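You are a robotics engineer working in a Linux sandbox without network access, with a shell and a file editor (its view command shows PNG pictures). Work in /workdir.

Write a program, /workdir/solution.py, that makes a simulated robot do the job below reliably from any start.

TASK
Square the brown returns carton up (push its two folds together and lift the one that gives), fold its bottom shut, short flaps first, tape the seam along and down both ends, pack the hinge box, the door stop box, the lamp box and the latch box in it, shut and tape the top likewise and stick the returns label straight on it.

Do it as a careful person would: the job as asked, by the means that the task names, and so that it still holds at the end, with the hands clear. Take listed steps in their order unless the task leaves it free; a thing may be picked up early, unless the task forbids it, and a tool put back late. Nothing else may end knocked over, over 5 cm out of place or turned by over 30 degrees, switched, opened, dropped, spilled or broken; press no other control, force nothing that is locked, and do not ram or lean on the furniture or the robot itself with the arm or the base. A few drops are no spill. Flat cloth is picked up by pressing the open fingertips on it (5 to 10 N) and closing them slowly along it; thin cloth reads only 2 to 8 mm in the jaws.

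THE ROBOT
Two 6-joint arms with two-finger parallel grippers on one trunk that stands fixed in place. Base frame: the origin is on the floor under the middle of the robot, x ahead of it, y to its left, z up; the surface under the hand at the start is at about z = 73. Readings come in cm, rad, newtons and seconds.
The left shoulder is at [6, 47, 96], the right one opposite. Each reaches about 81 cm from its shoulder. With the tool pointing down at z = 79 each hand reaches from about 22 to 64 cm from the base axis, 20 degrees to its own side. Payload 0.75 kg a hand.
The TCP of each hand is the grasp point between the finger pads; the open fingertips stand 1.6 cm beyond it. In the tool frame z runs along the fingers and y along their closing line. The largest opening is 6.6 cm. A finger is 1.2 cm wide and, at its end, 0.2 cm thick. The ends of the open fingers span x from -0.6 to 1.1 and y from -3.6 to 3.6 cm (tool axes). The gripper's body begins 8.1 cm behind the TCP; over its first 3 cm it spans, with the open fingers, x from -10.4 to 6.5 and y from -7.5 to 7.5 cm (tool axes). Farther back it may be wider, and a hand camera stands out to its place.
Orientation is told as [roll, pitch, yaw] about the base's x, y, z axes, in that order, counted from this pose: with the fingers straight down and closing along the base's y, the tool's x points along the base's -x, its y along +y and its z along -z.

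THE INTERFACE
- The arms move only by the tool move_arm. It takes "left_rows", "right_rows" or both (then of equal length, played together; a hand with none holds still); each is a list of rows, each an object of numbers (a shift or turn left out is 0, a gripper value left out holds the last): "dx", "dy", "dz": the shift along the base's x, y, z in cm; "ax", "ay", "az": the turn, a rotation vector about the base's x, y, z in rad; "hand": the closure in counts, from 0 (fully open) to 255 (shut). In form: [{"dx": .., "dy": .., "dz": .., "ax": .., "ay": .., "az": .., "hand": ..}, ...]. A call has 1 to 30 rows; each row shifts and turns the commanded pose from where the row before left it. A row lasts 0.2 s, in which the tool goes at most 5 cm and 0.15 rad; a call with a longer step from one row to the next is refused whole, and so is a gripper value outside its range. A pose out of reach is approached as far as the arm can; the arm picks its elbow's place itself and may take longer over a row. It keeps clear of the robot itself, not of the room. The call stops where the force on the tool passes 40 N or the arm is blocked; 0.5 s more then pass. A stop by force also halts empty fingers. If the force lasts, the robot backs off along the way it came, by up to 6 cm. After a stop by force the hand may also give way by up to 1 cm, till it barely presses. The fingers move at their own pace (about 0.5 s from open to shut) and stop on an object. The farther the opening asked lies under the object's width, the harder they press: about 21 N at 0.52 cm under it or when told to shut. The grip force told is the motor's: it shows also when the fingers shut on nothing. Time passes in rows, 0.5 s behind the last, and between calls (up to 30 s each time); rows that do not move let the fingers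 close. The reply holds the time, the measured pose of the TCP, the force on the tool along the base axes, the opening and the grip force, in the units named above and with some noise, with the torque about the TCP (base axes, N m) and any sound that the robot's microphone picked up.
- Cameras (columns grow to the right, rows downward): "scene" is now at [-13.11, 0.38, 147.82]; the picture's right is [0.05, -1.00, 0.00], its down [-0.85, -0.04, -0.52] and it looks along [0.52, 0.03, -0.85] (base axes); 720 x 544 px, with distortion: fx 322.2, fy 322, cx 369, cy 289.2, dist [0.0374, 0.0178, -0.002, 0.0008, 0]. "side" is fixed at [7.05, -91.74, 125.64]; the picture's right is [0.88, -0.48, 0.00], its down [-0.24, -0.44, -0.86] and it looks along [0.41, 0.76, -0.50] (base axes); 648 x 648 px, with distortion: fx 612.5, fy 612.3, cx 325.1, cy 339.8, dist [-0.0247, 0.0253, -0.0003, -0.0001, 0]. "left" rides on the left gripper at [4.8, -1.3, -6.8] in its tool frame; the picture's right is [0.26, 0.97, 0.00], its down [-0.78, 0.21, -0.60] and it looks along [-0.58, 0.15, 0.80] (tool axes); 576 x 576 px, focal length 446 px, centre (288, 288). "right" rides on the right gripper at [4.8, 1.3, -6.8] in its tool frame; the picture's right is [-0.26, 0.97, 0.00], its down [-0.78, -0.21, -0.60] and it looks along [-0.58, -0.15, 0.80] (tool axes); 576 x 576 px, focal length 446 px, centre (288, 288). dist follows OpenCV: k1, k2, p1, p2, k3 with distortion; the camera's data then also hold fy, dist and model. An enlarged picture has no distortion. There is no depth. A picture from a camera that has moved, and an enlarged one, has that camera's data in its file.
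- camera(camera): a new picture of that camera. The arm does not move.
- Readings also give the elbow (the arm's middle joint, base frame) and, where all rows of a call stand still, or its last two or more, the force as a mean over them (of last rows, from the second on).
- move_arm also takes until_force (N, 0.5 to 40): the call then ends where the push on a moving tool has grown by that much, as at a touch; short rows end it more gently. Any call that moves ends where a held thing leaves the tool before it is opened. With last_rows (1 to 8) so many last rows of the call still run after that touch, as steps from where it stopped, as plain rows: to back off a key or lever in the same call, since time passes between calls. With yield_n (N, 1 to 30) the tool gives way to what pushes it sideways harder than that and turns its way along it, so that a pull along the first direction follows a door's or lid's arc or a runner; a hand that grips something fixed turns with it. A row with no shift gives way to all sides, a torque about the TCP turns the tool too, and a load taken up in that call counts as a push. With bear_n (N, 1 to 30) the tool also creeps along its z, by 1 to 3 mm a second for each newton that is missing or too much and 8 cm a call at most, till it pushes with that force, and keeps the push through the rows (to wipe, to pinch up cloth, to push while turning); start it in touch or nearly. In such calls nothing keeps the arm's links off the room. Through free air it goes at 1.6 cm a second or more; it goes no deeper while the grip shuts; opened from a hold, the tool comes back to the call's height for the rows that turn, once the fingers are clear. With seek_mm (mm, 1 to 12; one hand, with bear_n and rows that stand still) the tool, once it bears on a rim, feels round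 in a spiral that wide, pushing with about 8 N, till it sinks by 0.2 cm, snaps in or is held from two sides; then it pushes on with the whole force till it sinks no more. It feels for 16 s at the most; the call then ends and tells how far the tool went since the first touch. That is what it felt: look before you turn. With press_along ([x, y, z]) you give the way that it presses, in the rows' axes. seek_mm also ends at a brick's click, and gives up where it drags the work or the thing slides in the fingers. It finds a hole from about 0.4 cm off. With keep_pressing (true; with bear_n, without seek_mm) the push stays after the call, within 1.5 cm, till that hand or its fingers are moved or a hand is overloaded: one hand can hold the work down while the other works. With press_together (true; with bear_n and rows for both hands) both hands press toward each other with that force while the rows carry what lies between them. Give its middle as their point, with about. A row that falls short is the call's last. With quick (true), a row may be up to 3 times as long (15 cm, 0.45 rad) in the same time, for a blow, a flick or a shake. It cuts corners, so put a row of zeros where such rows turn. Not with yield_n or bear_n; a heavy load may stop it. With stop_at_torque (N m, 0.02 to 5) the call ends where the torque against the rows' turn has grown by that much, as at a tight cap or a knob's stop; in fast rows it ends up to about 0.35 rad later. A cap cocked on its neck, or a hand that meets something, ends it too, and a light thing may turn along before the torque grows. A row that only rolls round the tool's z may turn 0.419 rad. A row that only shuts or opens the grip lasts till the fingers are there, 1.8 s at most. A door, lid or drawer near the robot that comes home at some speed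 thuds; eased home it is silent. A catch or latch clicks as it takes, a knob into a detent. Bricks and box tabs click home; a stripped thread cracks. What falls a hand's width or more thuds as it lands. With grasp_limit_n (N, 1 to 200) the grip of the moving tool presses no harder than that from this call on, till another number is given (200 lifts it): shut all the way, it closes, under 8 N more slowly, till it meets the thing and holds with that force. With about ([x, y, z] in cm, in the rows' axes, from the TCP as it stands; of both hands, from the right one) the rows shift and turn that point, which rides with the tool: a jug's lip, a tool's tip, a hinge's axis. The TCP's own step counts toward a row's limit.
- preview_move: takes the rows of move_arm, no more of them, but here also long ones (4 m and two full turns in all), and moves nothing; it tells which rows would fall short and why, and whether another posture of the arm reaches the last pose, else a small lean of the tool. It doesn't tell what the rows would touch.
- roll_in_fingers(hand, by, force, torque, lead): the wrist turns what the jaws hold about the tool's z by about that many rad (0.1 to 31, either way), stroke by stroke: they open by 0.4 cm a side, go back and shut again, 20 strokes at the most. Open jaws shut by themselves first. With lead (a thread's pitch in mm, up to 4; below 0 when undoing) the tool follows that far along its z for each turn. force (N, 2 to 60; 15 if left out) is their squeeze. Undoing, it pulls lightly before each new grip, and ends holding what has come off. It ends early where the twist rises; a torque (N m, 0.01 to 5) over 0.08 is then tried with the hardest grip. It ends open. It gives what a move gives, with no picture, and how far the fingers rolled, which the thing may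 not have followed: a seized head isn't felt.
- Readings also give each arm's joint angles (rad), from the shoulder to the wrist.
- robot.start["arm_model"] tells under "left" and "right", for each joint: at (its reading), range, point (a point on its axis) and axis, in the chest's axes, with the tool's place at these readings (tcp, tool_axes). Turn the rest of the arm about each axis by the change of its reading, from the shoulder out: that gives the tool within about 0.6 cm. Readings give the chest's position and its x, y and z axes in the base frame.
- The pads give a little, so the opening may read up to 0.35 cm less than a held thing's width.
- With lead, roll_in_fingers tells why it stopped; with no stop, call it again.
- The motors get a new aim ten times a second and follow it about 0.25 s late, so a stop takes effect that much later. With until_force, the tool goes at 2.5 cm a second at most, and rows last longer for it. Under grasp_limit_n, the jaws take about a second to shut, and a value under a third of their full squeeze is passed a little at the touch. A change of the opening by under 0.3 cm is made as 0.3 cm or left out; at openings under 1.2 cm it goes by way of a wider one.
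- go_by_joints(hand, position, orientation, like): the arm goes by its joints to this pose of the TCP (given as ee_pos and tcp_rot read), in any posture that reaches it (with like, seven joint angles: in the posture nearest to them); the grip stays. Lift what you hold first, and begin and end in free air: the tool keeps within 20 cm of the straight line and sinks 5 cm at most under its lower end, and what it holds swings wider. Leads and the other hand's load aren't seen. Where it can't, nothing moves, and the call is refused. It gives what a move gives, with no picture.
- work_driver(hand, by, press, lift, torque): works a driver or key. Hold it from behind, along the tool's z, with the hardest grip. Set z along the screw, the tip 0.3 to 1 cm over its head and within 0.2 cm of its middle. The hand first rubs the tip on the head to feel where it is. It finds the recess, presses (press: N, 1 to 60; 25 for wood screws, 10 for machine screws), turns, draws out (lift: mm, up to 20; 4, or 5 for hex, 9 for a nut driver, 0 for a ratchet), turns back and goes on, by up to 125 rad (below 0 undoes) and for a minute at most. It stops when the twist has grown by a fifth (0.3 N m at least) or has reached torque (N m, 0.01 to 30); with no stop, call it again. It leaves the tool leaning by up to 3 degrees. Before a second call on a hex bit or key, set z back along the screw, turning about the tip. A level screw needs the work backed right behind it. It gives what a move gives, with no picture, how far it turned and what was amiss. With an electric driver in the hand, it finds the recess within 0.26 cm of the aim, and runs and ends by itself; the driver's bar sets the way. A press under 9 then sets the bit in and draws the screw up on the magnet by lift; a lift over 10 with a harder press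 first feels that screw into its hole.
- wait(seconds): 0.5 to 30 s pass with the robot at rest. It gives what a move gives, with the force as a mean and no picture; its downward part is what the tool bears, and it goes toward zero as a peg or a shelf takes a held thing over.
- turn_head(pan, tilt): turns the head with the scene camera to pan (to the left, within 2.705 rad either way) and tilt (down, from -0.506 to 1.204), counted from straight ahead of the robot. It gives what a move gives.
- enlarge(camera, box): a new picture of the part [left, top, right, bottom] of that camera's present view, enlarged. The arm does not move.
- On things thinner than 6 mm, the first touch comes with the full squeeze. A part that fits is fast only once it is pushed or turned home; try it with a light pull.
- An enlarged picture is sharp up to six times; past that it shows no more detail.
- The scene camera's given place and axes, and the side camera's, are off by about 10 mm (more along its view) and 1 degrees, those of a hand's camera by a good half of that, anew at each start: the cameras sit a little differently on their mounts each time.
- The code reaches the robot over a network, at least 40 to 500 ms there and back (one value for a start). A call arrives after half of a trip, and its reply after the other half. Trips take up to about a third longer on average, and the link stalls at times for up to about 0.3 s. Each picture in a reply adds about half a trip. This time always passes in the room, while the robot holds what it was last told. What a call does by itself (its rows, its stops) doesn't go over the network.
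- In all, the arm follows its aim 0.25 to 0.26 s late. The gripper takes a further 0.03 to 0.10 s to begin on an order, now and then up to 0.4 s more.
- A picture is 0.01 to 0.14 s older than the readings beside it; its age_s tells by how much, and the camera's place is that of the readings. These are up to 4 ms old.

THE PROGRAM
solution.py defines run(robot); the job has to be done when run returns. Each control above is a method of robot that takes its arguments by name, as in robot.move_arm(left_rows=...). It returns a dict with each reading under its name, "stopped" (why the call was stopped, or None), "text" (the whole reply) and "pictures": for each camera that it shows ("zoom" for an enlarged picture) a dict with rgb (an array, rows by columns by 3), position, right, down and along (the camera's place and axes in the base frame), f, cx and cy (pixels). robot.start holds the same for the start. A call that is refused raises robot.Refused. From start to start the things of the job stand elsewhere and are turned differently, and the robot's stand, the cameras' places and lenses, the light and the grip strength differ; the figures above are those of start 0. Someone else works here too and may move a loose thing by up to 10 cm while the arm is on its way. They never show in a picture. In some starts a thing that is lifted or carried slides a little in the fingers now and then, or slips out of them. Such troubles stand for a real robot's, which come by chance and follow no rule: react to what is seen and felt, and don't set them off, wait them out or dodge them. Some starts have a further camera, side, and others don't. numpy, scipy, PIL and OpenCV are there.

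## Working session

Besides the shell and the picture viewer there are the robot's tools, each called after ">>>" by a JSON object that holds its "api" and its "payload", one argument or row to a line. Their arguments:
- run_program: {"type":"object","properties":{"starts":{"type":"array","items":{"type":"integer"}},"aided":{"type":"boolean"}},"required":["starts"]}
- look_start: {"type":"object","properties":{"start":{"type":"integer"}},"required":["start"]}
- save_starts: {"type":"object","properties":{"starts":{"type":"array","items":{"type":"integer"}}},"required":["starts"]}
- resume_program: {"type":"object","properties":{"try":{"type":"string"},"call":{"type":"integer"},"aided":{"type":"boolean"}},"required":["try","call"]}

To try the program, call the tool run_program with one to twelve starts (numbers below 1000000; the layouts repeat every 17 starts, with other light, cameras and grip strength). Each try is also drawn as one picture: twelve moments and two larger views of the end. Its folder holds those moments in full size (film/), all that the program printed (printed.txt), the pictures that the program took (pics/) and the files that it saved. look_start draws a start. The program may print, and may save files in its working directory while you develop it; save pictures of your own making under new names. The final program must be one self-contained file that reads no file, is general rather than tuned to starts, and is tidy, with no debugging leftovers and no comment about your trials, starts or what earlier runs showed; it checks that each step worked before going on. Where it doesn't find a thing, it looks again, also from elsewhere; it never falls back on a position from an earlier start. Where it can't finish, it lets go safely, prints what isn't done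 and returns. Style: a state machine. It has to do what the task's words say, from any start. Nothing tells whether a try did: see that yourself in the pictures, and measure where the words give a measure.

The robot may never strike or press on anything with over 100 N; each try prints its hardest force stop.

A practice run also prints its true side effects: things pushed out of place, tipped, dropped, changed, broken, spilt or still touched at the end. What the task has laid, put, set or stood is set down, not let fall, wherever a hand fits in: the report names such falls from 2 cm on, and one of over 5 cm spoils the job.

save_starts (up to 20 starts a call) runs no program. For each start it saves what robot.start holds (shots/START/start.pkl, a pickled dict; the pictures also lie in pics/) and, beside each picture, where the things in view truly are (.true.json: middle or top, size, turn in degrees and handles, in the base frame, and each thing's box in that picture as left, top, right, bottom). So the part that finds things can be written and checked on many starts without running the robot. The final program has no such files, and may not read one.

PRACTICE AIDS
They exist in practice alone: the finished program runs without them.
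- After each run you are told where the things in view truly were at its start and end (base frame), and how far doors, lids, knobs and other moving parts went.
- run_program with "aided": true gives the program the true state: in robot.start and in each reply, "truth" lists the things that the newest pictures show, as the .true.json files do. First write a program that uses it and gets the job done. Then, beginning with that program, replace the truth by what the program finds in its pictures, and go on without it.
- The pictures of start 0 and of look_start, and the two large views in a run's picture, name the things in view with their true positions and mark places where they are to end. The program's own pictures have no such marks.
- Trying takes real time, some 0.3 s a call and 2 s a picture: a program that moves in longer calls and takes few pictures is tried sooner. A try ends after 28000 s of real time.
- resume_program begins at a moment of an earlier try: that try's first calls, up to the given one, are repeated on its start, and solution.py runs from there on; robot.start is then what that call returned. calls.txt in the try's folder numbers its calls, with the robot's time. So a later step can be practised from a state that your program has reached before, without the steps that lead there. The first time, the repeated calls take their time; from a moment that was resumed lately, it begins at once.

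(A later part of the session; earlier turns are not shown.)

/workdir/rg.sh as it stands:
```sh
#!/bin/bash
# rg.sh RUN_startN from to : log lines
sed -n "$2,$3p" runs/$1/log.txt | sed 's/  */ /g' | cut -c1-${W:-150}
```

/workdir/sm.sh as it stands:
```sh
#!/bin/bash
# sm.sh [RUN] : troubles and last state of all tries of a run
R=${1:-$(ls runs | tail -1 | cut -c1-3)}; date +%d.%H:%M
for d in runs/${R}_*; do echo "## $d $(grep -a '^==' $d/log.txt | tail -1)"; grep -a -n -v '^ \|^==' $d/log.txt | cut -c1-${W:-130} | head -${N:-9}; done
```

```bash
cd /workdir; cat runs/103_start8/log.txt | cut -c1-220; grep -n "grip(.*, 0)" src/*.py
```

```text
== probe n=1000 t=1379.4
risen 1003 (38.3,-17.9) yaw -55 roll 8 th 90.3 N90 F90 L90 R90 | 90 90 90 92 up 1.41 tip [-10.9   5.9   4.6] F [  0.3  -0.7 -10.1] w 0.0 25.7
grip0.35 1006 (38.4,-17.8) yaw -55 roll 9 th 90.3 N90 F90 L90 R90 | 90 90 90 92 up 1.39 tip [-10.8   5.9   4.8] F [ 1.1 -1.9 -7.7] w 0.46 1.8
grip0.7 1009 (38.5,-17.8) yaw -55 roll 9 th 90.3 N90 F90 L90 R90 | 90 90 90 92 up 1.39 tip [-10.8   5.9   5. ] F [ 4.  -4.6 -7.9] w 0.77 1.7
grip1.5 1012 (38.6,-17.7) yaw -55 roll 8 th 90.3 N90 F90 L90 R90 | 90 90 90 92 up 1.30 tip [-10.7   5.9   5.1] F [ 0.6 -1.7 -7.1] w 1.51 1.9
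grip0 1015 (38.6,-17.9) yaw -55 roll 9 th 90.3 N90 F90 L90 R90 | 90 90 90 92 up 1.66 tip [-10.7   6.1   5. ] F [ 2.8 -2.4 -2.3] w 0.0 25.3
grip0.35 1018 (38.9,-17.8) yaw -55 roll 9 th 90.3 N90 F90 L90 R90 | 90 90 90 92 up 1.42 tip [-10.7   6.2   5. ] F [ 7.4 -7.5 -8.2] w 0.48 2.3
grip3 1021 (39.0,-17.4) yaw -55 roll 8 th 90.3 N90 F90 L90 R90 | 90 90 90 92 up 1.12 tip [-10.6   6.1   5.2] F [ 0.8 -2.1 -6.5] w 3.02 1.4
grip0.25 1024 (38.7,-17.8) yaw -55 roll 9 th 90.3 N90 F90 L90 R90 | 90 90 90 92 up 1.67 tip [-10.8   6.2   5.1] F [ 1.1 -1.7 -8.1] w 0.31 2.7
== return_gun n=1024 t=1397.0
src/e_job.py:106:        arms.grip(hand, 0)
src/e_job.py:155:            arms.grip(hand, 0)
src/e_job.py:172:        arms.grip(LEFT, 0)
src/e_job.py:251:        if not 0.05 < arms.grip(RIGHT, 0) < 1.5:
src/e_job.py:278:        if self.arms.grip(RIGHT, 0) < 0.05:
src/e_job.py:294:        arms.grip(LEFT, 0)
src/e_job.py:335:        if arms.grip(RIGHT, 0) < 0.05:
src/e_job.py:430:        arms.grip(RIGHT, 0)
src/e_job.py:455:        arms.grip(RIGHT, 0)
src/e_job.py:529:        if not 1.2 < arms.grip(RIGHT, 0) < 2.6:
src/e_job.py:630:        arms.grip(LEFT, 0)
src/f_job.py:100:        if arms.grip(RIGHT, 0) < 0.05:
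src/f_job.py:280:        arms.grip(LEFT, 0)
src/f_job.py:321:        arms.grip(RIGHT, 0)
```

```bash
cd /workdir; cat dev/sub.py; cat src/c_views.py | sed -n 1,193p
```

```text
def sub(f,a,b,n=1):
    f='/workdir/src/'+f+'.py' if '/' not in f else f
    s=open(f).read(); assert a in s,(f,a); open(f,'w').write(s.replace(a,b) if n==0 else s.replace(a,b,n))
def cut(f,a,b,new):
    "replace from the start of a up to the start of b"
    f='/workdir/src/'+f+'.py' if '/' not in f else f
    s=open(f).read(); i=s.index(a); j=s.index(b,i+1) if b else len(s); open(f,'w').write(s[:i]+new+s[j:])


# ---------------------------------------------------------------- the cameras

HEAD = (-0.2, 0.9)
PARK = {LEFT: Pose(np.array([27, 50, 101.0]), tool(0, 10)), RIGHT: Pose(np.array([27, -54, 101.0]), tool(0, 10))}
SURVEY_POSTURES = {
    LEFT: ((0.9, 0.5, 1.3, -0.1, 1.2, -0.6), (1.3, 0.4, 1.9, -1.4, 0.8, -0.8), (0.8, 0.8, 0.8, 0, 1.5, 0.9),
           (1.0, 0.2, 1.7, 0, 1.2, 0.9), (0.4, -0.1, 2.1, 0.8, 0.8, 1.4), (0.8, -0.2, 2.4, 2.3, -0.6, 0.7)),
    RIGHT: ((1.0, 0.5, 1.0, -0.1, 1.5, -1.0), (0.7, 0.6, 1.0, 0.1, 1.2, -2.4), (1.4, 0.1, 2.2, -0.9, 1.5, -1.0),
            (0.9, 0.7, 0.7, 0.2, 1.7, 1.1), (1.2, -0.2, 2.6, 1.3, -0.4, 1.2), (0.5, -0.1, 2.3, 0.9, 0.7, 0.5))}
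UNSEEN = [block((45, 0, 78), (60, 160, 10)), block((68, -20, 90), (14, 70, 40))]


def nudge(x):
    return Pose(x[:3], exp(x[3:6]))


class View(NamedTuple):
    """A picture without distortion; the pose's axes are its right, its down and its line of sight."""
    rgb: np.ndarray
    pose: Pose
    f: float
    centre: np.ndarray

    def pixels(self, points):
        local = self.pose.local(points)
        return local[..., :2] / np.maximum(local[..., 2:], 0.1) * self.f + self.centre

    def on_level(self, pixels, z):
        """Where the rays through the pixels meet a height."""
        pixels = np.asarray(pixels, float)
        rays = np.concatenate([(pixels - self.centre) / self.f, np.ones_like(pixels[..., :1])], -1) @ self.pose.R.T
        return self.pose.p + rays * (z - self.pose.p[2]) / np.minimum(rays[..., 2:], -1e-3)

    def shows(self, pixels, margin=0):
        return ((pixels >= margin) & (pixels < np.array(self.rgb.shape[1::-1]) - 1 - margin)).all(-1)


def hues(rgb):
    """Red against green, green against blue, and brightness, all in logarithms, which shadows hardly change."""
    r, g, b = cv2.split(np.log(np.float32(rgb) + 3))
    return np.stack([r - g, g - b, (r + g + b) / 3], -1)


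def blur(image, sigma):
    return cv2.GaussianBlur(np.float32(image), (0, 0), sigma)


def sample(image, pixels):
    return cv2.remap(image, np.float32(pixels), None, cv2.INTER_LINEAR)


def bench_tint(views):
    """The hues of the bench's well-lit wood, as a camera renders them."""
    grid, seen = np.moveaxis(np.mgrid[30:75, -55:55, BENCH:BENCH + 1][..., 0], 0, -1), []
    for view in views:
        pixels = view.pixels(grid)
        seen.append(sample(hues(blur(view.rgb, 2)), pixels)[view.shows(pixels)])
    seen = np.concatenate(seen)
    wood = seen[(seen[:, 0] > 0.04) & (seen[:, 0] < 0.3) & (seen[:, 1] > 0.12)]
    if len(wood) < 100:
        raise Trouble("the bench is not in view")
    return np.median(wood[wood[:, 2] >= np.median(wood[:, 2])], 0)


def grain_marks(view):
    """Marks in the bench's grain, found in the picture as if it were seen from above: pixels and descriptors."""
    corners = view.on_level((CORNERS + 1) / 2 * view.rgb.shape[1::-1], BENCH)[:, :2]
    low, high = np.clip([corners.min(0), corners.max(0)], (20, -70), (85, 70))
    grid = np.moveaxis(np.mgrid[low[0]:high[0] + 1:0.1, low[1]:high[1] + 1:0.1, BENCH:BENCH + 1][..., 0], 0, -1)
    pixels = view.pixels(grid).astype(np.float32)
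    light = cv2.remap(np.log(view.rgb.mean(-1, dtype=np.float32) + 8), pixels, None, cv2.INTER_LINEAR,
                      borderMode=cv2.BORDER_REPLICATE)
    grain = np.clip(128 + 700 * (blur(light, 0.9) - blur(light, 6)), 0, 255)
    marks, descriptors = cv2.SIFT_create(1800).detectAndCompute(grain.astype(np.uint8), np.uint8(view.shows(pixels, 6)))
    if descriptors is None:
        return np.zeros((0, 2)), np.zeros((0, 128), np.float32)
    return view.pixels([(*(low + 0.1 * np.array(mark.pt[::-1])), BENCH) for mark in marks]), descriptors


def match_grain(view, places, known):
    """Pixels of a hand's picture and the places on the bench that they show, of those that agree on one pose."""
    pixels, descriptors = grain_marks(view)
    near = np.flatnonzero(view.shows(view.pixels(places), -60))
    if min(len(pixels), len(near)) < 30:
        return None
    pairs = [(a.queryIdx, near[a.trainIdx]) for a, b in cv2.BFMatcher().knnMatch(descriptors, known[near], 2)
             if a.distance < 0.82 * b.distance]
    pairs = np.array([(i, j) for i, j in pairs if norm(view.on_level(pixels[i], BENCH) - places[j]) < 10], int)
    if len(pairs) < 30:
        return None
    pixels, places = pixels[pairs[:, 0]], places[pairs[:, 1]]
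    agree = np.flatnonzero(cv2.findHomography(places[:, :2], pixels, cv2.RANSAC, 2.5)[1])
    if len(agree) < 25:
        return None
    agree = agree[np.argsort(pixels[agree, 0])][np.linspace(0, len(agree) - 1, 30).astype(int)]
    return pixels[agree], places[agree]


class Cameras:
    """Takes pictures, and finds out how the cameras truly sit and how far the joints' readings are off."""

    def __init__(self, arms):
        self.arms, self.rng = arms, np.random.default_rng(0)
        self.mounts = {camera: nudge(np.zeros(6)) for camera in ("scene", *HANDS)}
        self.head = self.lens = self.size = None
        self.tints, self.calibrated = {}, False

    def view(self, camera, picture):
        pose = Pose(np.array(picture["position"], float),
                    exp(log(np.array([picture[axis] for axis in ("right", "down", "along")], float).T)))
        if camera in HANDS:
            pose = self.arms.pose(camera) @ self.arms.read_pose(camera).inverse() @ pose
        return View(np.asarray(picture["rgb"]), pose @ self.mounts[camera], picture["f"],
                    np.array([picture["cx"], picture["cy"]]) - 0.5)

    def picture(self, camera):
        return self.view(camera, self.arms.robot.camera(camera=camera)["pictures"][camera])

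    def turn_head(self, pan, tilt):
        if self.head != (pan, tilt):
            self.arms.call("turn_head", pan=pan, tilt=tilt)
            self.arms.wait()
            whole = self.picture("scene")
            self.head, self.lens, self.size = (pan, tilt), whole._replace(rgb=None), whole.rgb.shape[1::-1]

    def close_up(self, middle, radius):
        """The head's enlarged picture of a ball round a point."""
        half = self.lens.f * radius / self.lens.pose.local(middle)[2] * np.array([1.32, 1])
        box = np.clip(self.lens.pixels(middle) + np.outer([-1, 1], half), 0, self.size).astype(int)
        if (box[1] - box[0]).min() < 20:
            box = np.array([(0, 0), self.size])
        return self.view("scene", self.arms.robot.enlarge(camera="scene", box=box.ravel().tolist())["pictures"]["zoom"])

    def calibrate(self):
        """Each hand's camera looks at the bench from several postures; all pictures then have to agree on its grain."""
        arms, sightings = self.arms, []
        self.turn_head(*HEAD)
        tiles = [self.close_up((x, y, BENCH), 16) for x in (36, 62) for y in (-44, -15, 14, 43)]
        marks = [grain_marks(tile) for tile in tiles]
        places = np.concatenate([tile.on_level(pixels, BENCH) for tile, (pixels, _) in zip(tiles, marks)])
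        _, once = np.unique((places[:, :2] / 0.3).round(), axis=0, return_index=True)
        places, known = places[once], np.concatenate([descriptors for _, descriptors in marks])[once]
        self.tints["scene"] = bench_tint(tiles)
        for hand in HANDS:
            views = []
            for q in SURVEY_POSTURES[hand]:
                arms.go_to(hand, [np.array(q, float)], UNSEEN)
                arms.wait()
                views.append(self.picture(hand))
                matches = match_grain(views[-1], places, known)
                if matches:
                    sightings.append((hand, arms.posture(hand), views[-1], *matches))
            self.tints[hand] = bench_tint(views)
            arms.travel(hand, PARK[hand], UNSEEN)
        self.adjust(tiles[0].pose, sightings)
        self.calibrated = True

    def adjust(self, head, sightings):
        """Fits the cameras' mounts and the arms' errors, which leave a hand in place that points down ahead."""
        spread = np.r_[1, 1, 1, [0.017] * 3, [0.012, 0.006, 0.006, 0.05, 0.05, 0.05, 0.25, 0.25, 0.15,
                                              0.4, 0.4, 0.8, 0.01, 0.01, 0.01] * 2]
        ahead = np.array([0, 0.2, 1.7, 0, 1.24, 0])

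        def parts(x):
            x = x * spread
            return nudge(x[:6]), {h: (y[:6], y[6:9] + forward(h, ahead).p - forward(h, ahead + y[:6]).p, nudge(y[9:]))
                                  for h, y in zip(HANDS, np.split(x[6:], 2))}

        def misses(x):
            (mount, hands), out = parts(x), []
            eye = head @ mount
            for hand, q, view, pixels, places in sightings:
                (offset, shift, mount), rays = hands[hand], head.local(places) @ eye.R.T
                pose = forward(hand, q + offset).shifted(shift) @ forward(hand, q).inverse() @ view.pose @ mount
                out.append(view._replace(pose=pose).pixels(eye.p + rays * (BENCH - eye.p[2]) / rays[:, 2:]) - pixels)
            return np.array(out)

        x = np.zeros(len(spread))
        while True:
            if min(sum(s[0] == hand for s in sightings) for hand in HANDS) < 4:
                raise Trouble("the hands' cameras have not made out the bench")
            x = least_squares(lambda x: np.r_[misses(x).ravel() / 2, x], x, loss="soft_l1", max_nfev=60).x
            errors = np.median(norm(misses(x)), axis=1)
            if errors.max() < 2:
                break
            del sightings[errors.argmax()]
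        mount, hands = parts(x)
        self.mounts["scene"], self.lens = self.mounts["scene"] @ mount, self.lens._replace(pose=self.lens.pose @ mount)
        for hand, (offset, shift, mount) in hands.items():
            self.mounts[hand] = self.mounts[hand] @ mount
            self.arms.correct(hand, self.arms.offset[hand] + offset, self.arms.shift[hand] + shift)
```

```bash
cd /workdir && W=170 N=12 ./sm.sh 099
```

```text
30.21:51
## runs/099_start0 == recover n=1254 t=1666.6
89:check_tape: the tape has a gap
252:tape_right_end: the tape has not caught on the top
295:tape_left_end: the left arm was stopped on its way: stopped (left hand): the force on the tool passed its limit at 49 N (the readings are from after the stop); the co
314:recover: the tray is nowhere to be seen
332:recover: the tray is nowhere to be seen
350:recover: the tray is nowhere to be seen
368:recover: the tray is nowhere to be seen
386:recover: the tray is nowhere to be seen
## runs/099_start1 == press_label n=918 t=1490.8
147:stow: the right arm has no free way to [ 36. -22.  97.]
215:fold_far_flap: the left arm can't reach [ 30. -23.  84.]
## runs/099_start14 == recover n=781 t=1040.2
2:survey: the hands' cameras have not made out the bench
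22:open_up: the carton has not opened
38:open_up: the carton has not opened
64:square_up: a move ended early: out of reach
212:hand_over: the latch box has been moved
226:hand_over: the latch box has been moved
240:hand_over: the latch box has been moved
254:hand_over: the latch box has been moved
## runs/099_start15 == press_label n=915 t=1711.1
66:tape_right_end: the tape has not caught on the wall
91:tape_right_end: the right hand finds nothing to press on
## runs/099_start2 == pack n=844 t=1162.6
83:tape_right_end: the tape has not caught on the top
193:hand_over: the latch box has been moved
207:take_far_flap: the right arm has no posture for [ 45. -25.  96.]
221:take_far_flap: the right arm has no posture for [ 45. -25.  96.]
235:take_far_flap: the right arm has no posture for [ 45. -25.  96.]
249:take_far_flap: the right arm has no posture for [ 45. -25.  96.]
263:take_far_flap: the right arm has no posture for [ 45. -25.  96.]
## runs/099_start3 == recover n=829 t=1161.9
31:open_up: the carton has not opened
47:open_up: the carton has not opened
112:tape_right_end: the tape has not caught on the wall
139:tape_right_end: the tape has not caught on the wall
163:tape_right_end: the tape has not caught on the wall
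224:set_upright: the upper flap is not in the fingers
264:stow: the right arm has no free way to [ 38. -21.  97.]
284:stow: the right arm has no free way to [ 37. -21.  97.]
## runs/099_start6 == press_label n=1141 t=1975.0
19:open_up: the carton has not opened
48:square_up: a move ended early: out of reach
106:tape_right_end: the tape has not caught on the wall
144:tape_left_end: the right arm can't reach [ 19.  11. 108.]
177:tape_right_end: the tape has not caught on the top
## runs/099_start8 == recover n=1086 t=1472.6
22:open_up: the carton has not opened
38:open_up: the carton has not opened
57:open_up: a move ended early: stopped in row 1 (right hand): the arm was blocked; the commanded pose is now the measured one
323:tape_left_end: the left arm was stopped on its way: stopped (left hand): the force on the tool passed its limit at 51 N (the readings are from after the stop); the co
335:check_tape: the right arm was stopped on its way: stopped (right hand): the force on the tool passed its limit at 47 N (the readings are from after the stop); the com
346:check_tape: the right arm was stopped on its way: stopped (right hand): the force on the tool passed its limit at 56 N (the readings are from after the stop); the com
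357:check_tape: the right arm was stopped on its way: stopped (right hand): the force on the tool passed its limit at 43 N (the readings are from after the stop); the com
368:check_tape: the right arm was stopped on its way: stopped (right hand): the force on the tool passed its limit at 45 N (the readings are from after the stop); the com
```

```bash
cd /workdir && W=140; ./rg.sh 099_start2 186 208; echo; ./rg.sh 099_start6 38 50; echo; ./rg.sh 099_start1 203 232 | grep -v "see n"; echo; ./rg.sh 099_start3 216 226;  ./rg.sh 099_start6 140 146
```

```text
 carton n=606 (36.5,-29.0) yaw -55 roll 0 th 92.2 N1 F-3 L0 R-2 q0.71 
 inside n=615 ['hinge box', 'door stop box', 'lamp box']
== pack n=617 t=942.1
 carton n=618 (36.9,-28.7) yaw -56 roll 0 th 91.2 N1 F-3 L1 R-1 q0.67 
 see n=619 scene latch box (39.1 19.1 73.4) 3 moved 0.0 q0.43 a29 err (-0.1 -0.1 0.1)
== hand_over n=619 t=942.1
 see n=623 left latch box (39.0 20.2 73.4) -176 moved 1.0 q0.43 a11 err (-0.2 1.0 0.6)
hand_over: the latch box has been moved
== recover n=623 t=947.3
 carton n=626 (36.9,-28.8) yaw -56 roll 0 th 90.1 N1 F-3 L114 R-0 q0.68 ERR (-0.0 -0.1 0.4 -0.1 -0.1 2.6 -1.6 114.5 -0.9) up -0.1
 inside n=630 ['hinge box', 'door stop box', 'lamp box']
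 see n=633 scene blue tape gun (35.0 -56.0 75.9) 9 moved 0.0 q-0.09 a113 err roller (0.2 0.0 -0.0)(0.0 0.0 0.7)
 see n=651 scene blue tape gun (72.1 28.2 75.9) 34 moved 1.2 q-0.30 a115 err roller (48.9 87.6 -0.0)(-0.0 -0.0 25.3)
 see n=652 left blue tape gun (72.2 29.3 75.9) 43 moved 0.2 q0.34 a40 err roller (47.7 92.3 -0.0)(-0.0 0.0 34.6)
 see n=653 scene latch box (39.1 19.1 73.4) 3 moved 0.0 q0.46 a28 err (-0.1 -0.1 0.1)
 see n=654 spares tray (34.4 14.9 73.0) 3 moved 0.2 q0.53 a245 
 see n=655 scene returns label (52.2 18.8 80.5) 13 moved 0.3 q0.65 a142 err (-0.2 -0.1 -0.2)
 see n=656 returns label (52.5 18.9 80.5) 13 moved 0.3 q0.92 a60 err (0.1 -0.0 -0.1)
== pack n=656 t=976.5
 carton n=657 (36.9,-28.8) yaw -56 roll 0 th 90.3 N1 F-3 L114 R-0 q0.71 ERR (-0.0 -0.1 0.3 -0.1 0.1 2.4 -1.4 114.6 -1.2) up -0.1
== take_far_flap n=657 t=976.5
take_far_flap: the right arm has no posture for [ 45. -25. 96.]
== recover n=658 t=981.1

== push_out n=154 t=232.8
 carton n=160 (44.6,-19.7) yaw -87 roll 90 th 15.1 N-1 F-3 L-0 R5 q0.67 
== push_out n=160 t=244.6
== stand_up n=160 t=244.6
 carton n=164 (44.8,-19.8) yaw -86 roll 90 th 14.7 N-1 F-3 L-0 R5 q0.71 
 carton n=170 (38.4,-21.8) yaw -55 roll -8 th 21.7 N3 F-5 L-3 R4 q0.73 
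 carton n=172 (38.0,-22.2) yaw -55 roll -6 th 22.3 N3 F-4 L-3 R4 q0.72 
== pinch_far_flap n=173 t=274.1
== square_up n=174 t=275.4
 ! 181 287.1 ["left hand out of reach, approached as far as the arm can: row 10 (row 10: the arm can't take that pose from this posture; short by 0.4 
square_up: a move ended early: out of reach
== recover n=181 t=287.1
 ! 184 302.0 ["left hand out of reach, approached as far as the arm can: row 11 (row 11: the arm can't take that pose from this posture; short by 0.9 

== pinch_far_flap n=697 t=1130.8
== square_up n=698 t=1132.0
 carton n=702 (39.0,-22.4) yaw -54 roll 0 th 90.6 N1 F-4 L116 R44 q0.64 ERR (-0.1 -0.1 0.3 0.1 0.4 2.6 -2.3 117.0 2.0) up -0.1
== fold_short_flaps n=704 t=1143.1
 carton n=705 (39.0,-22.4) yaw -55 roll 0 th 90.8 N1 F-3 L117 R45 q0.65 ERR (-0.1 -0.0 -0.1 -0.0 0.6 2.5 -2.0 118.3 3.1) up -0.1
== hold_left_flap n=705 t=1143.1
 carton n=710 (39.3,-22.6) yaw -55 roll 0 th 90.6 N1 F-3 L117 R46 q0.63 ERR (0.1 -0.2 -0.1 -0.0 0.4 2.1 -1.2 118.2 4.1) up 0.0
 carton n=722 (41.1,-26.4) yaw -46 roll 0 th 90.4 N2 F-3 L100 R39 q0.65 ERR (-0.4 0.2 -0.1 -0.1 0.2 2.8 -1.7 98.5 -2.9) up 0.0
== crease_right_flap n=722 t=1164.4
 ! 728 1175.5 ['stopped in row 1 (right hand): the held thing left the tool; the commanded pose is now the measured one']
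== fold_far_flap n=730 t=1178.2
 carton n=734 (41.0,-26.7) yaw -47 roll 0 th 91.1 N-0 F-2 L101 R90 q0.67 ERR (-0.2 0.1 0.3 0.1 0.9 1.2 -1.6 100.0 -0.1) up 0.0
fold_far_flap: the left arm can't reach [ 30. -23. 84.]
== recover n=734 t=1182.8
 carton n=741 (41.0,-26.7) yaw -47 roll 0 th 91.3 N0 F-2 L4 R90 q0.72 
== fold_short_flaps n=745 t=1204.3
 carton n=746 (41.0,-26.7) yaw -47 roll 0 th 91.2 N1 F-3 L5 R90 q0.74 
== take_far_flap n=746 t=1204.3
 carton n=750 (41.0,-26.7) yaw -47 roll 0 th 91.3 N1 F-2 L5 R90 q0.74 
== pinch_far_flap n=751 t=1218.1
== square_up n=752 t=1219.3
 carton n=756 (39.3,-22.6) yaw -54 roll 0 th 90.6 N0 F-3 L2 R92 q0.77 
== fold_short_flaps n=758 t=1230.4
 carton n=759 (39.3,-22.7) yaw -54 roll 0 th 90.6 N0 F-3 L2 R92 q0.74 
 carton n=763 (39.2,-22.7) yaw -54 roll 0 th 89.9 N0 F-3 L1 R93 q0.80 
== fold_short_flaps n=769 t=1249.9

 carton n=626 (39.3,-21.5) yaw -51 roll 0 th 89.7 N89 F89 L87 R88 q0.59 
 carton n=630 (39.3,-21.5) yaw -51 roll 0 th 89.7 N89 F89 L87 R88 q0.53 
== lay_on_side n=635 t=894.1
 carton n=636 (44.1,-14.4) yaw -86 roll 0 th 89.5 N89 F89 L87 R88 q0.62 
 carton n=644 (44.1,-14.4) yaw -86 roll 0 th 89.6 N89 F89 L87 R88 q0.62 
== set_upright n=654 t=930.2
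 carton n=655 (49.5,-14.6) yaw -88 roll 82 th 91.2 N2 F6 L0 R3 q0.58 ERR (3.9 -0.1 -0.5 82.4 1.0 0.7 0.0 0.0 2.0) up -0.1
 carton n=660 (49.6,-15.0) yaw -88 roll 82 th 91.0 N3 F6 L1 R5 q0.50 ERR (3.9 -0.5 -0.6 82.1 0.8 1.5 6.6 0.1 4.7) up -0.1
set_upright: the upper flap is not in the fingers
== recover n=662 t=940.3
 carton n=666 (48.4,-14.8) yaw -87 roll 0 th 90.7 N3 F-1 L2 R9 q0.75 
 ! 431 739.5 ['heard: rip, rip']
 see n=432 blue tape gun (28.7 -7.1 116.4) -61 moved 0.3 q0.64 a51 err roller (0.3 0.2 -0.2)(1.6 -0.0 1.1) held (4.5 0.3 -0.5)(0.5 -11.7 -0.2)
 ! 433 743.1 ['heard: rip']
 see n=434 blue tape gun (24.8 -0.3 116.4) -61 moved 0.1 q0.50 a22 err roller (0.3 0.0 -0.1)(0.4 -0.1 0.7) held (4.4 0.4 -0.5)(0.6 -11.8 -0.1)
tape_left_end: the right arm can't reach [ 19. 11. 108.]
== recover n=434 t=743.1
 ! 435 750.2 ['heard: snap']
```

```bash
cd /workdir && grep -a -l "left the tool" runs/*/log.txt | while read f; do echo "$f: $(grep -a -B30 'left the tool' $f | grep -a '^==\|left the tool' | grep -a -B1 'left the tool' | grep -a '^==' | cut -d' ' -f2 | xargs)"; done | grep -v "crease_right_flap$" | tail -20; ls runs | grep start12
```

```text
runs/035_start14/log.txt: 
runs/088_start6/log.txt: crease_right_flap recover
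runs/096_start12/log.txt: crease_right_flap fetch_gun return_gun
092_start12
096_start12
```

```bash
cd /workdir && L=$(grep -a -n "== fetch_gun" runs/096_start12/log.txt | head -1 | cut -d: -f1); W=190 ./rg.sh 096_start12 $L $((L+70)); ls runs/096_start12; cat runs/096_start12/printed.txt | head -5
```

```text
== fetch_gun n=230 t=317.5
== tape_right_end n=241 t=334.2
 carton n=243 (35.4,-22.4) yaw -63 roll 0 th 91.9 N90 F89 L90 R90 | 4 2 -1 1 up 0.1
 ! 253 354.7 ['heard: rip, rip']
 ! 258 363.4 ['heard: snap, rip']
 ! 260 366.3 ['heard: rip']
 ! 262 368.5 ['heard: rip']
 carton n=264 (35.3,-22.4) yaw -63 roll 0 th 91.9 N90 F90 L90 R90 | 4 2 -1 1 up 0.1
== tape_left_end n=264 t=368.5
tape_left_end: the right arm can't follow its way
== recover n=264 t=368.5
 ! 265 375.3 ['heard: snap']
 carton n=289 (35.6,-22.3) yaw -63 roll 0 th 91.9 N90 F90 L90 R90 | 2 2 -1 1 up 0.1
== hold_long_flaps n=289 t=407.6
 carton n=290 (35.6,-22.3) yaw -63 roll 0 th 91.9 N90 F90 L90 R90 | 2 2 -1 1 up 0.1
 carton n=294 (35.6,-22.3) yaw -63 roll 0 th 91.9 N90 F90 L90 R90 | 2 2 -1 1 up 0.1
== check_long_flaps n=297 t=420.4
 carton n=298 (35.6,-22.3) yaw -63 roll 0 th 91.9 N90 F90 L90 R90 | 2 2 -1 1 up 0.1
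== fetch_gun n=298 t=420.4
== tape_right_end n=309 t=436.4
 carton n=311 (35.6,-22.3) yaw -63 roll 0 th 91.9 N90 F90 L90 R90 | 2 2 -1 1 up 0.1
 ! 317 450.9 ['heard: rip']
 ! 321 458.8 ['heard: snap, rip']
 ! 323 461.6 ['heard: rip']
 ! 325 463.9 ['heard: rip']
 carton n=327 (35.6,-22.3) yaw -63 roll 0 th 91.9 N90 F90 L90 R90 | 2 2 -1 1 up 0.1
== tape_left_end n=327 t=463.9
tape_left_end: the right arm can't follow its way
== recover n=327 t=463.9
 ! 328 470.6 ['heard: snap']
 carton n=352 (35.6,-22.3) yaw -63 roll 0 th 91.9 N90 F90 L90 R90 | 2 2 -1 1 up 0.1
== hold_long_flaps n=352 t=501.9
 carton n=353 (35.6,-22.3) yaw -63 roll 0 th 91.9 N90 F90 L90 R90 | 2 2 -1 1 up 0.1
 carton n=357 (35.6,-22.3) yaw -63 roll 0 th 91.9 N90 F90 L90 R90 | 2 2 -1 1 up 0.1
== check_long_flaps n=361 t=515.5
 carton n=362 (35.6,-22.3) yaw -63 roll 0 th 91.9 N90 F90 L90 R90 | 2 2 -1 1 up 0.1
== fetch_gun n=362 t=515.5
== tape_right_end n=373 t=531.3
 carton n=375 (35.6,-22.3) yaw -63 roll 0 th 91.9 N90 F90 L90 R90 | 2 2 -1 1 up 0.1
 ! 380 543.6 ['heard: rip']
 ! 384 551.6 ['heard: snap, rip']
 ! 386 554.5 ['heard: rip']
 ! 388 556.7 ['heard: rip']
 carton n=390 (35.6,-22.3) yaw -63 roll 0 th 91.9 N90 F90 L90 R90 | 2 2 -1 1 up 0.1
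== tape_left_end n=390 t=556.7
tape_left_end: the right arm can't follow its way
== recover n=390 t=556.7
 ! 391 563.5 ['heard: snap']
 carton n=415 (35.6,-22.3) yaw -63 roll 0 th 91.9 N90 F90 L90 R90 | 2 2 -1 1 up 0.1
== hold_long_flaps n=415 t=595.0
 carton n=416 (35.6,-22.3) yaw -63 roll 0 th 91.9 N90 F90 L90 R90 | 2 2 -1 1 up 0.1
 carton n=420 (35.6,-22.3) yaw -63 roll 0 th 91.9 N90 F90 L90 R90 | 2 2 -1 1 up 0.1
== check_long_flaps n=423 t=607.4
 carton n=424 (35.6,-22.3) yaw -63 roll 0 th 91.9 N90 F90 L90 R90 | 2 2 -1 1 up 0.1
== fetch_gun n=424 t=607.4
== tape_right_end n=436 t=624.3
 carton n=438 (35.6,-22.3) yaw -63 roll 0 th 91.9 N90 F90 L90 R90 | 2 2 -1 1 up 0.1
 ! 448 643.3 ['heard: rip, rip']
 ! 450 648.5 ['heard: rip']
 ! 452 651.0 ['heard: rip']
 ! 454 653.9 ['heard: rip']
 ! 456 656.1 ['heard: rip']
 carton n=458 (35.6,-22.3) yaw -63 roll 0 th 91.9 N90 F90 L90 R90 | 2 2 -1 1 up 0.1
== tape_left_end n=458 t=656.1
 carton n=466 (35.6,-22.3) yaw -63 roll 0 th 91.9 N90 F90 L90 R90 | 2 2 -1 1 up 0.1
 ! 470 672.6 ['heard: rip, rip']
 ! 472 675.7 ['heard: rip']
 ! 474 678.8 ['heard: rip']
 ! 479 687.6 ['heard: rip']
 ! 480 690.1 ['heard: rip']
tape_left_end: the right arm can't reach [ 24. 4. 110.]
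cal.pkl
calls.txt
film
film.png
log.txt
pics
printed.txt
shots.pkl
solution.py
states.pkl
```

```bash
cd /workdir && sed -n 118,160p src/c_things.py; cat src/d_gsolid.py
```

```text
def standing(foot, size):
    """The block of a thing that stands on the origin of its frame."""
    return Block(foot.shifted(size[2] / 2 * Z), np.array(size) / 2)


def tray_under(boxes):
    """Where to look for the tray in which the boxes stand side by side."""
    yaw = azimuth(sum(heading(2 * azimuth(box.pose.R[:, 0])) for box in boxes)) / 2
    return Pose(level(np.mean([box.pose.p for box in boxes], 0)) + BENCH * Z, turn(Z, yaw))


def gun_blocks(gun):
    parts = [block((0, 0, -0.65), (12, 2, 4.5)), block((20, -1.5, 0), (9, 5, 5.8))]
    parts += [block(ROLL, (10.6, 5.3, 5.4), az) for az in (0, 60, 120)]
    return [Block(gun @ part.pose, part.half) for part in parts]


def feeder_blocks(label):
    """The feeder under a label, whose x points away from the edge that stands free."""
    return [Block(label @ Pose(np.array([LABEL_AHEAD, 0, -FEEDER[2] / 2]), np.eye(3)), np.array(FEEDER) / 2),
            Block(label, np.array([*LABEL, 0.2]) / 2)]


def board_block(gun):
    """Where the leaning board with the leaflet may stand: beyond the tape gun's head."""
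    return Block(placing((-5, 0, -25), (max(59, gun.p[0] + 25.5), -20, BENCH), turn(Y, 15)), np.array([5, 30, 25.0]))


def clearances(points, blocks):
    """Each point's distance from the nearest block; below 0 inside one."""
    out = np.array([abs(b.pose.local(points)) - b.half for b in blocks])
    return (norm(np.maximum(out, 0)) + np.minimum(out.max(-1), 0)).min(0)


def gap_between(points, blocks):
    return clearances(points, blocks).min()


def outline(blocks):
    """Points along the edges of the blocks."""
    rim = np.concatenate([np.linspace(a, b, 6, endpoint=False) for a, b in zip(CORNERS, np.roll(CORNERS, -1, 0))])
    return np.concatenate([b.pose.at(np.c_[rim * b.half[:2], np.zeros(len(rim))]) for b in blocks])


class Prism(NamedTuple):
    """A convex part of a thing: its colour, its outline from above (anticlockwise), and its lower and upper end."""
    colour: str
    rim: np.ndarray
    low: float
    high: float

    def planes(self):
        sides = np.roll(self.rim, -1, 0) - self.rim
        normals = np.vstack([unit(np.c_[sides[:, 1], -sides[:, 0], 0 * sides[:, 0]]), Z, -Z])
        return normals, np.r_[(normals[:-2, :2] * self.rim).sum(1), self.high, -self.low]

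    def distances(self, eye, rays):
        """How far each ray goes till it meets the part."""
        normals, offsets = self.planes()
        slope = rays @ normals.T + 1e-9
        reach = (offsets - normals @ eye) / slope
        enter, leave = np.where(slope < 0, reach, -np.inf).max(-1), np.where(slope > 0, reach, np.inf).min(-1)
        return np.where(enter < leave, enter, np.inf)

    def lines(self, eye):
        """The starts and ends of both rims' pieces, and of the upright edges of its outline as the eye sees it."""
        normals, offsets = self.planes()
        facing = (normals @ eye > offsets)[:-2]
        low, high = (np.c_[self.rim, np.full(len(self.rim), z)] for z in (self.low, self.high))
        upright = facing != np.roll(facing, 1)
        lower = facing & (self.high - self.low > 0.5)
        return (np.vstack([high, low[lower], low[upright]]),
                np.vstack([np.roll(high, -1, 0), np.roll(low, -1, 0)[lower], high[upright]]))


def slab(colour, xs, ys, zs):
    return Prism(colour, np.mean([xs, ys], 1) + CORNERS * np.ptp([xs, ys], axis=1) / 2, *zs)


def cuboid(colour, size, ahead=0.0, foot=0.0):
    return slab(colour, (ahead - size[0] / 2, ahead + size[0] / 2), (-size[1] / 2, size[1] / 2), (foot, foot + size[2]))


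def drum(colour, middle, radius, zs):
    return Prism(colour, middle[:2] + radius * heading(np.arange(0, 360, 15 if radius > 2 else 30))[:, :2], *zs)


def appearance(parts, eye, spacing):
    """What an eye sees of a thing, in the thing's frame: dashes along its edges, and evenly spread spots by colour."""
    starts, ends = (np.vstack(points) for points in zip(*(part.lines(eye) for part in parts)))
    counts = np.ceil(norm(ends - starts) / spacing).astype(int)
    steps = np.repeat((ends - starts) / counts[:, None], counts, 0)
    points = np.repeat(starts, counts, 0) + np.concatenate([np.arange(n) + 0.5 for n in counts])[:, None] * steps
    seen = np.min([part.distances(eye, unit(points - eye)) for part in parts], 0) > norm(points - eye) - 0.3
    screen = Pose(eye, axes(points.mean(0) - eye, Y))
    local, depth = screen.local(points), norm(points.mean(0) - eye)
    flat = local[:, :2] * depth / local[:, 2:]
    grid = np.meshgrid(*(np.arange(low + spacing / 2, high, spacing) for low, high in zip(flat.min(0), flat.max(0))), depth)
    rays = unit(np.stack(grid, -1).reshape(-1, 3) @ screen.R.T)
    distances = np.array([part.distances(eye, rays) for part in parts])
    met = np.isfinite(distances.min(0))
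    colours = np.array([part.colour for part in parts])[distances.argmin(0)[met]]
    spots = eye + rays[met] * distances.min(0)[met, None]
    return points[seen], steps[seen], {colour: spots[colours == colour] for colour in sorted(set(colours))}


class Solid(NamedTuple):
    """A rigid thing's parts, the colours that may lie on it or before it, and how finely it is sampled."""
    parts: list
    tolerated: tuple
    spacing: float

    @property
    def corners(self):
        return np.array([(*point, z) for part in self.parts for point in part.rim for z in (part.low, part.high)])


def box_solid(name, size):
    """A box; one that is not tipped over has a white band along one side of its top."""
    band = slab("white", (-size[0] / 2, size[0] / 2), (-size[1] / 2, -0.22 * size[1]), (size[2], size[2] + 0.02))
    return Solid([cuboid(BOX_COLOURS[name], size)] + [band] * (size == BOXES[name]), ("grey", "shadow", *BOX_COLOURS.values()), 0.5)


GUN_SOLID = Solid([drum("orange", ROLL, ROLL_RADIUS, (-2.4, 2.4)), drum("blue", ROLL, 3.65, (2.4, 2.45)),
                   drum("grey", ROLLER, ROLLER_RADIUS, (2.4, 2.6)), drum("orange", ROLLER, ROLLER_RADIUS, (-2.4, 2.4)),
                   slab("blue", (-5.7, 7.1), (-0.8, 0.8), (-1.7, 1.55))], ("white", "sheen", "dim"), 0.7)
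LABEL_SOLID = Solid([cuboid("white", (*LABEL, 0.05), 0, -0.05)], ("grey",), 0.6)
FEEDER_SOLID = Solid(LABEL_SOLID.parts + [cuboid("dark", FEEDER, LABEL_AHEAD, -0.05 - FEEDER[2])], ("grey", "blue"), 0.7)
TRAY_SOLID = Solid([cuboid("grey", TRAY)], tuple(BOX_COLOURS.values()), 1.0)
FLAT_SOLID = Solid([cuboid("brown", (LONG + WIDE, WALL[0] + 2 * FLAP, 2 * CARD))], (), 1.3)
HEAP_SOLID = Solid([cuboid("brown", (LONG, WIDE, 14))], ("orange", "white"), 1.5)


class SolidFit(Fit):
    def __init__(self, sight, solid, rng):
        (self.parts, tolerated, self.spacing), self.votes = solid, {}
        shades = {part.colour: sight.shades[part.colour] for part in self.parts}
        super().__init__(sight, sum(shades.values()) > 0.5, sight.hidden, rng)
        for colour, shade in shades.items():
            sure = ~sight.hidden * np.clip(1 - sum(sight.shades[c] for c in tolerated if c not in shades), shade, 1)
            self.votes[colour] = {sigma: blur(np.dstack([(2 * shade - 1) * sure, sure]), sigma) for sigma in SIGMAS}

    def looks(self, pose, spacing):
        return appearance(self.parts, pose.local(self.view.pose.p), spacing)

    def cover(self, spots, places, turns, spacing, sigma):
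        return sum(sample(self.votes[colour][sigma], self.view.pixels(places[:, None] + points @ np.swapaxes(turns, -1, -2))).sum(1)
                   for colour, points in spots.items()).T * spacing ** 2

    def tally(self, looks, places, turns, sigma):
        (points, steps, spots), into = looks, np.swapaxes(turns, -1, -2)
        return Tally(*self.cover(spots, places, turns, self.spacing, sigma),
                     *self.support(places[:, None] + points @ into, steps @ into, 1, sigma),
                     sum(map(len, spots.values())) * self.spacing ** 2)

    def search(self, height, yaws, plausible, count=3):
        """The best few poses, well apart, of the thing anywhere on the bench in the picture."""
        spacing, rated = 2 * self.spacing, []
        places = np.moveaxis(np.mgrid[20:75:spacing, -85:75:spacing, height:height + 1], 0, -1).reshape(-1, 3)
        places = places[self.view.shows(self.view.pixels(places)) & plausible(places)]
        for yaw in yaws if len(places) else ():
            spots = self.looks(Pose(places.mean(0), turn(Z, yaw)), spacing)[2]
            votes = self.cover(spots, places, turn(Z, yaw), spacing, COARSE)[0]
            rated += [(votes[i], places[i], yaw) for i in np.argsort(-votes)[:8]]
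        poses = []
        for _, place, yaw in sorted(rated, key=lambda r: -r[0]):
            if all(norm(place - p) > 3 or abs(wrap(yaw - a)) > 35 for p, a in poses):
                poses.append((place, yaw))
        return [Pose(place, turn(Z, yaw)) for place, yaw in poses[:count]]

    def refine(self, guess, doubts, pivot=np.zeros(3)):
        """The pose that fits best, shifted along and turned about the guess's axes, and its tally."""
        def poses(x):
            turns = guess.R @ exp(np.radians(x[:, 3:]))
            return guess.at(pivot + x[:, :3]) - turns @ pivot, turns

        best, doubts = np.zeros(6), np.array(doubts, float)
        for sigma, spread in zip(SIGMAS, (doubts, [0.4] * 3 + [2] * 3, [0.12] * 3 + [0.6] * 3)):
            pose = Pose(*(a[0] for a in poses(best[None])))
            looks = self.looks(pose, self.spacing)
            best = self.climb(lambda x, sigma: self.tally(looks, *poses(x), sigma).worth - 2 * unlikeliness(x, doubts),
                              best, np.minimum(doubts, spread), [sigma] * 7, 100)
        return Pose(*(a[0] for a in poses(best[None]))), self.tally(looks, *poses(best[None]), FINE)
```

```bash
cd /workdir && grep -a -n "left the tool" runs/096_start12/log.txt | cut -c1-170; L=$(grep -a -n "left the tool" runs/096_start12/log.txt | sed -n 2p | cut -d: -f1); W=190 ./rg.sh 096_start12 $((L-5)) $((L+14)); ls runs/096_start12/film
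```

```text
35:   ! 201 283.5 ['stopped in row 1 (right hand): the held thing left the tool; the commanded pose is now the measured one']
36:   ! 202 284.4 ['stopped in row 1 (right hand): the held thing left the tool; the commanded pose is now the measured one']
144:   ! 597 869.0 ['stopped in row 9 (right hand): the held thing left the tool; the commanded pose is now the measured one']
145:fetch_gun: a move ended early: stopped in row 9 (right hand): the held thing left the tool; the commanded pose is now the measured one
169:   ! 688 1011.9 ['heard: thud', 'stopped in row 19 (right hand): the held thing left the tool; the commanded pose is now the measured one']
170:return_gun: a move ended early: stopped in row 19 (right hand): the held thing left the tool; the commanded pose is now the measured one
== hold_left_flap n=177 t=257.1
 carton n=181 (37.7,-20.9) yaw -55 roll -0 th 87.7 N-0 F-1 L49 R48 | 1 1 -1 1 up 0.1
 carton n=195 (38.3,-21.5) yaw -55 roll 0 th 88.8 N-0 F-1 L107 R48 | 0 1 -1 1 up 0.1
== crease_right_flap n=195 t=273.9
 ! 201 283.5 ['stopped in row 1 (right hand): the held thing left the tool; the commanded pose is now the measured one']
 ! 202 284.4 ['stopped in row 1 (right hand): the held thing left the tool; the commanded pose is now the measured one']
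== fold_far_flap n=204 t=286.8
 carton n=208 (37.9,-21.1) yaw -55 roll -0 th 88.3 N-0 F-1 L101 R85 | 0 1 -1 1 up 0.1
 carton n=215 (35.8,-22.4) yaw -62 roll -0 th 92.1 N-0 F90 L90 R92 | 0 2 -1 1 up 0.1
== fold_near_flap n=215 t=301.1
== check_long_flaps n=229 t=317.5
 carton n=230 (35.4,-22.4) yaw -63 roll 0 th 91.9 N90 F89 L90 R90 | 4 2 -1 1 up 0.1
== fetch_gun n=230 t=317.5
== tape_right_end n=241 t=334.2
 carton n=243 (35.4,-22.4) yaw -63 roll 0 th 91.9 N90 F89 L90 R90 | 4 2 -1 1 up 0.1
 ! 253 354.7 ['heard: rip, rip']
 ! 258 363.4 ['heard: snap, rip']
 ! 260 366.3 ['heard: rip']
 ! 262 368.5 ['heard: rip']
 carton n=264 (35.3,-22.4) yaw -63 roll 0 th 91.9 N90 F90 L90 R90 | 4 2 -1 1 up 0.1
00_0s.png
01_40s.png
02_100s.png
03_163s.png
04_315s.png
05_444s.png
06_574s.png
07_676s.png
08_858s.png
09_1004s.png
10_1055s.png
11_1068s.png
```

View /workdir/runs/096_start12/film.png

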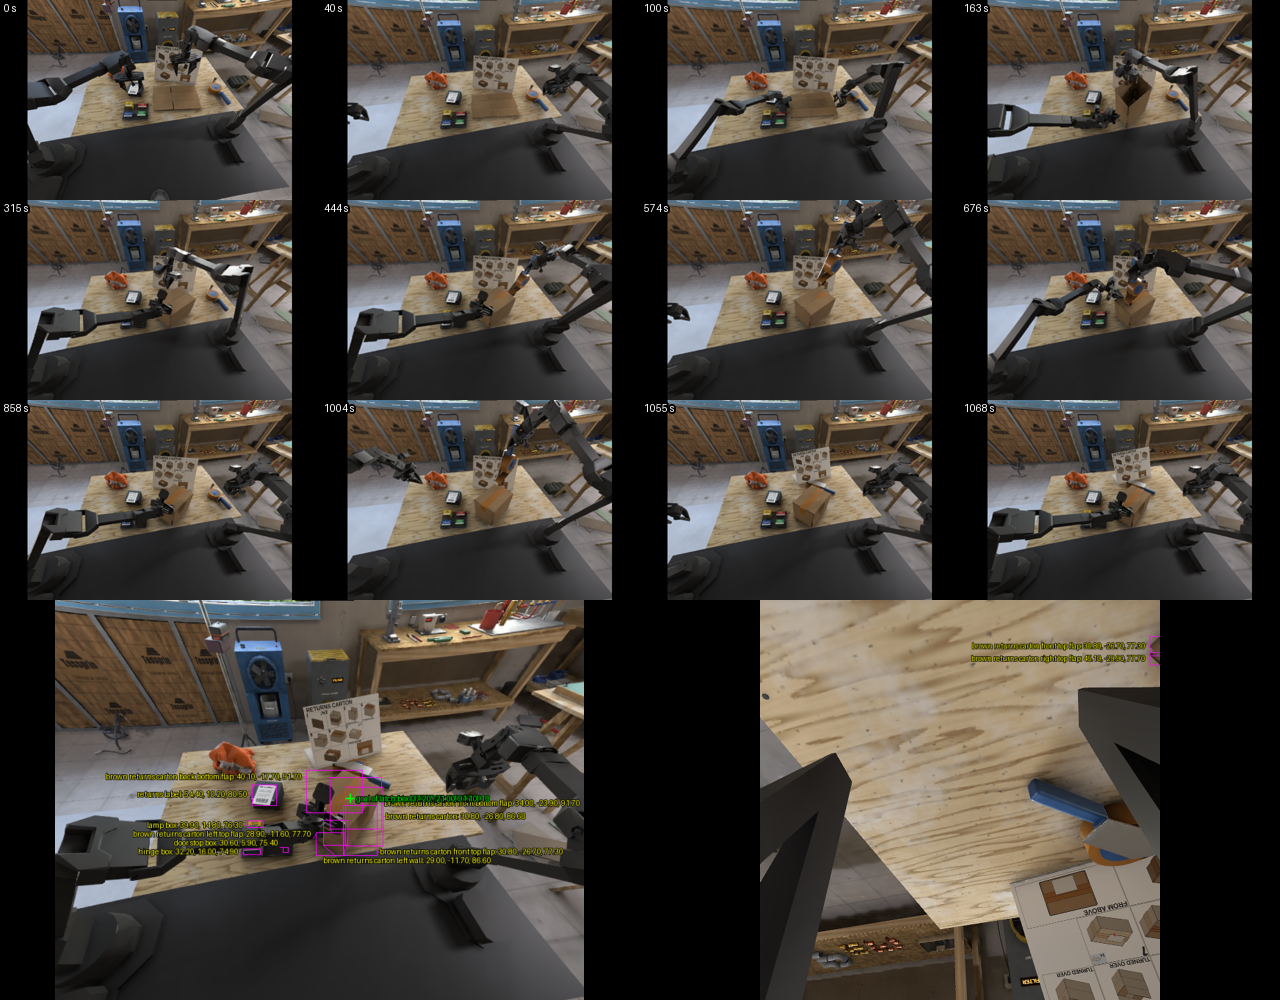

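```bash
cd /workdir; grep -a "held (" runs/099_start*/log.txt | sed 's/.*start\([0-9]*\).*held (\(.*\))(\(.*\))/\1 \2 \3/' | awk '{k=$1; if(k!=p){printf "\n%s: ",k;p=k}; if(($2-a)^2>.05||($6-b)^2>3){printf "[%s %s|%s] ",$2,$4,$6}; a=$2;b=$6}'
```

```text
[4.6 -0.3|4.6] [4.4 -0.8|5.2] 
1: [5.0 -0.5|-10.4] [5.2 -0.4|-11.6] [4.7 -0.3|-8.1] 
14: [4.8 -0.5|4.6] 
15: [4.9 -0.2|-12.1] [3.9 -0.3|-11.3] [4.9 -0.3|-12.1] [3.9 -0.1|-12.5] [4.7 -0.2|-12.2] [4.7 -0.1|-12.3] [4.4 0.0|-12.5] 
2: [4.7 -0.5|-11.9] [4.8 -0.5|-13.3] [4.7 -0.7|-12.1] 
3: [4.4 -0.6|1.9] [4.7 -0.7|3.9] [4.5 -0.6|0.2] [4.6 -0.6|4.2] [4.5 -0.6|-0.2] [4.4 -0.5|3.8] 
6: [-13.7 25.1|-2.4] [4.8 -0.6|-0.3] [4.9 -0.5|-6.6] [5.0 -0.3|-11.4] [4.8 -0.5|-7.1] [4.6 -0.5|-11.5] [4.3 -0.4|-9.6] [5.1 -0.4|-10.8] [5.1 -0.3|-12.4] [5.2 -0.3|-14.5] [4.7 -0.3|-12.0] [5.0 -0.4|-12.5] [4.6 -0.3|-8.2] [4.6 -0.4|-4.3] [4.3 -0.3|-3.6] 
8: [4.7 -1.0|2.3] [4.2 -0.8|3.2] 
```

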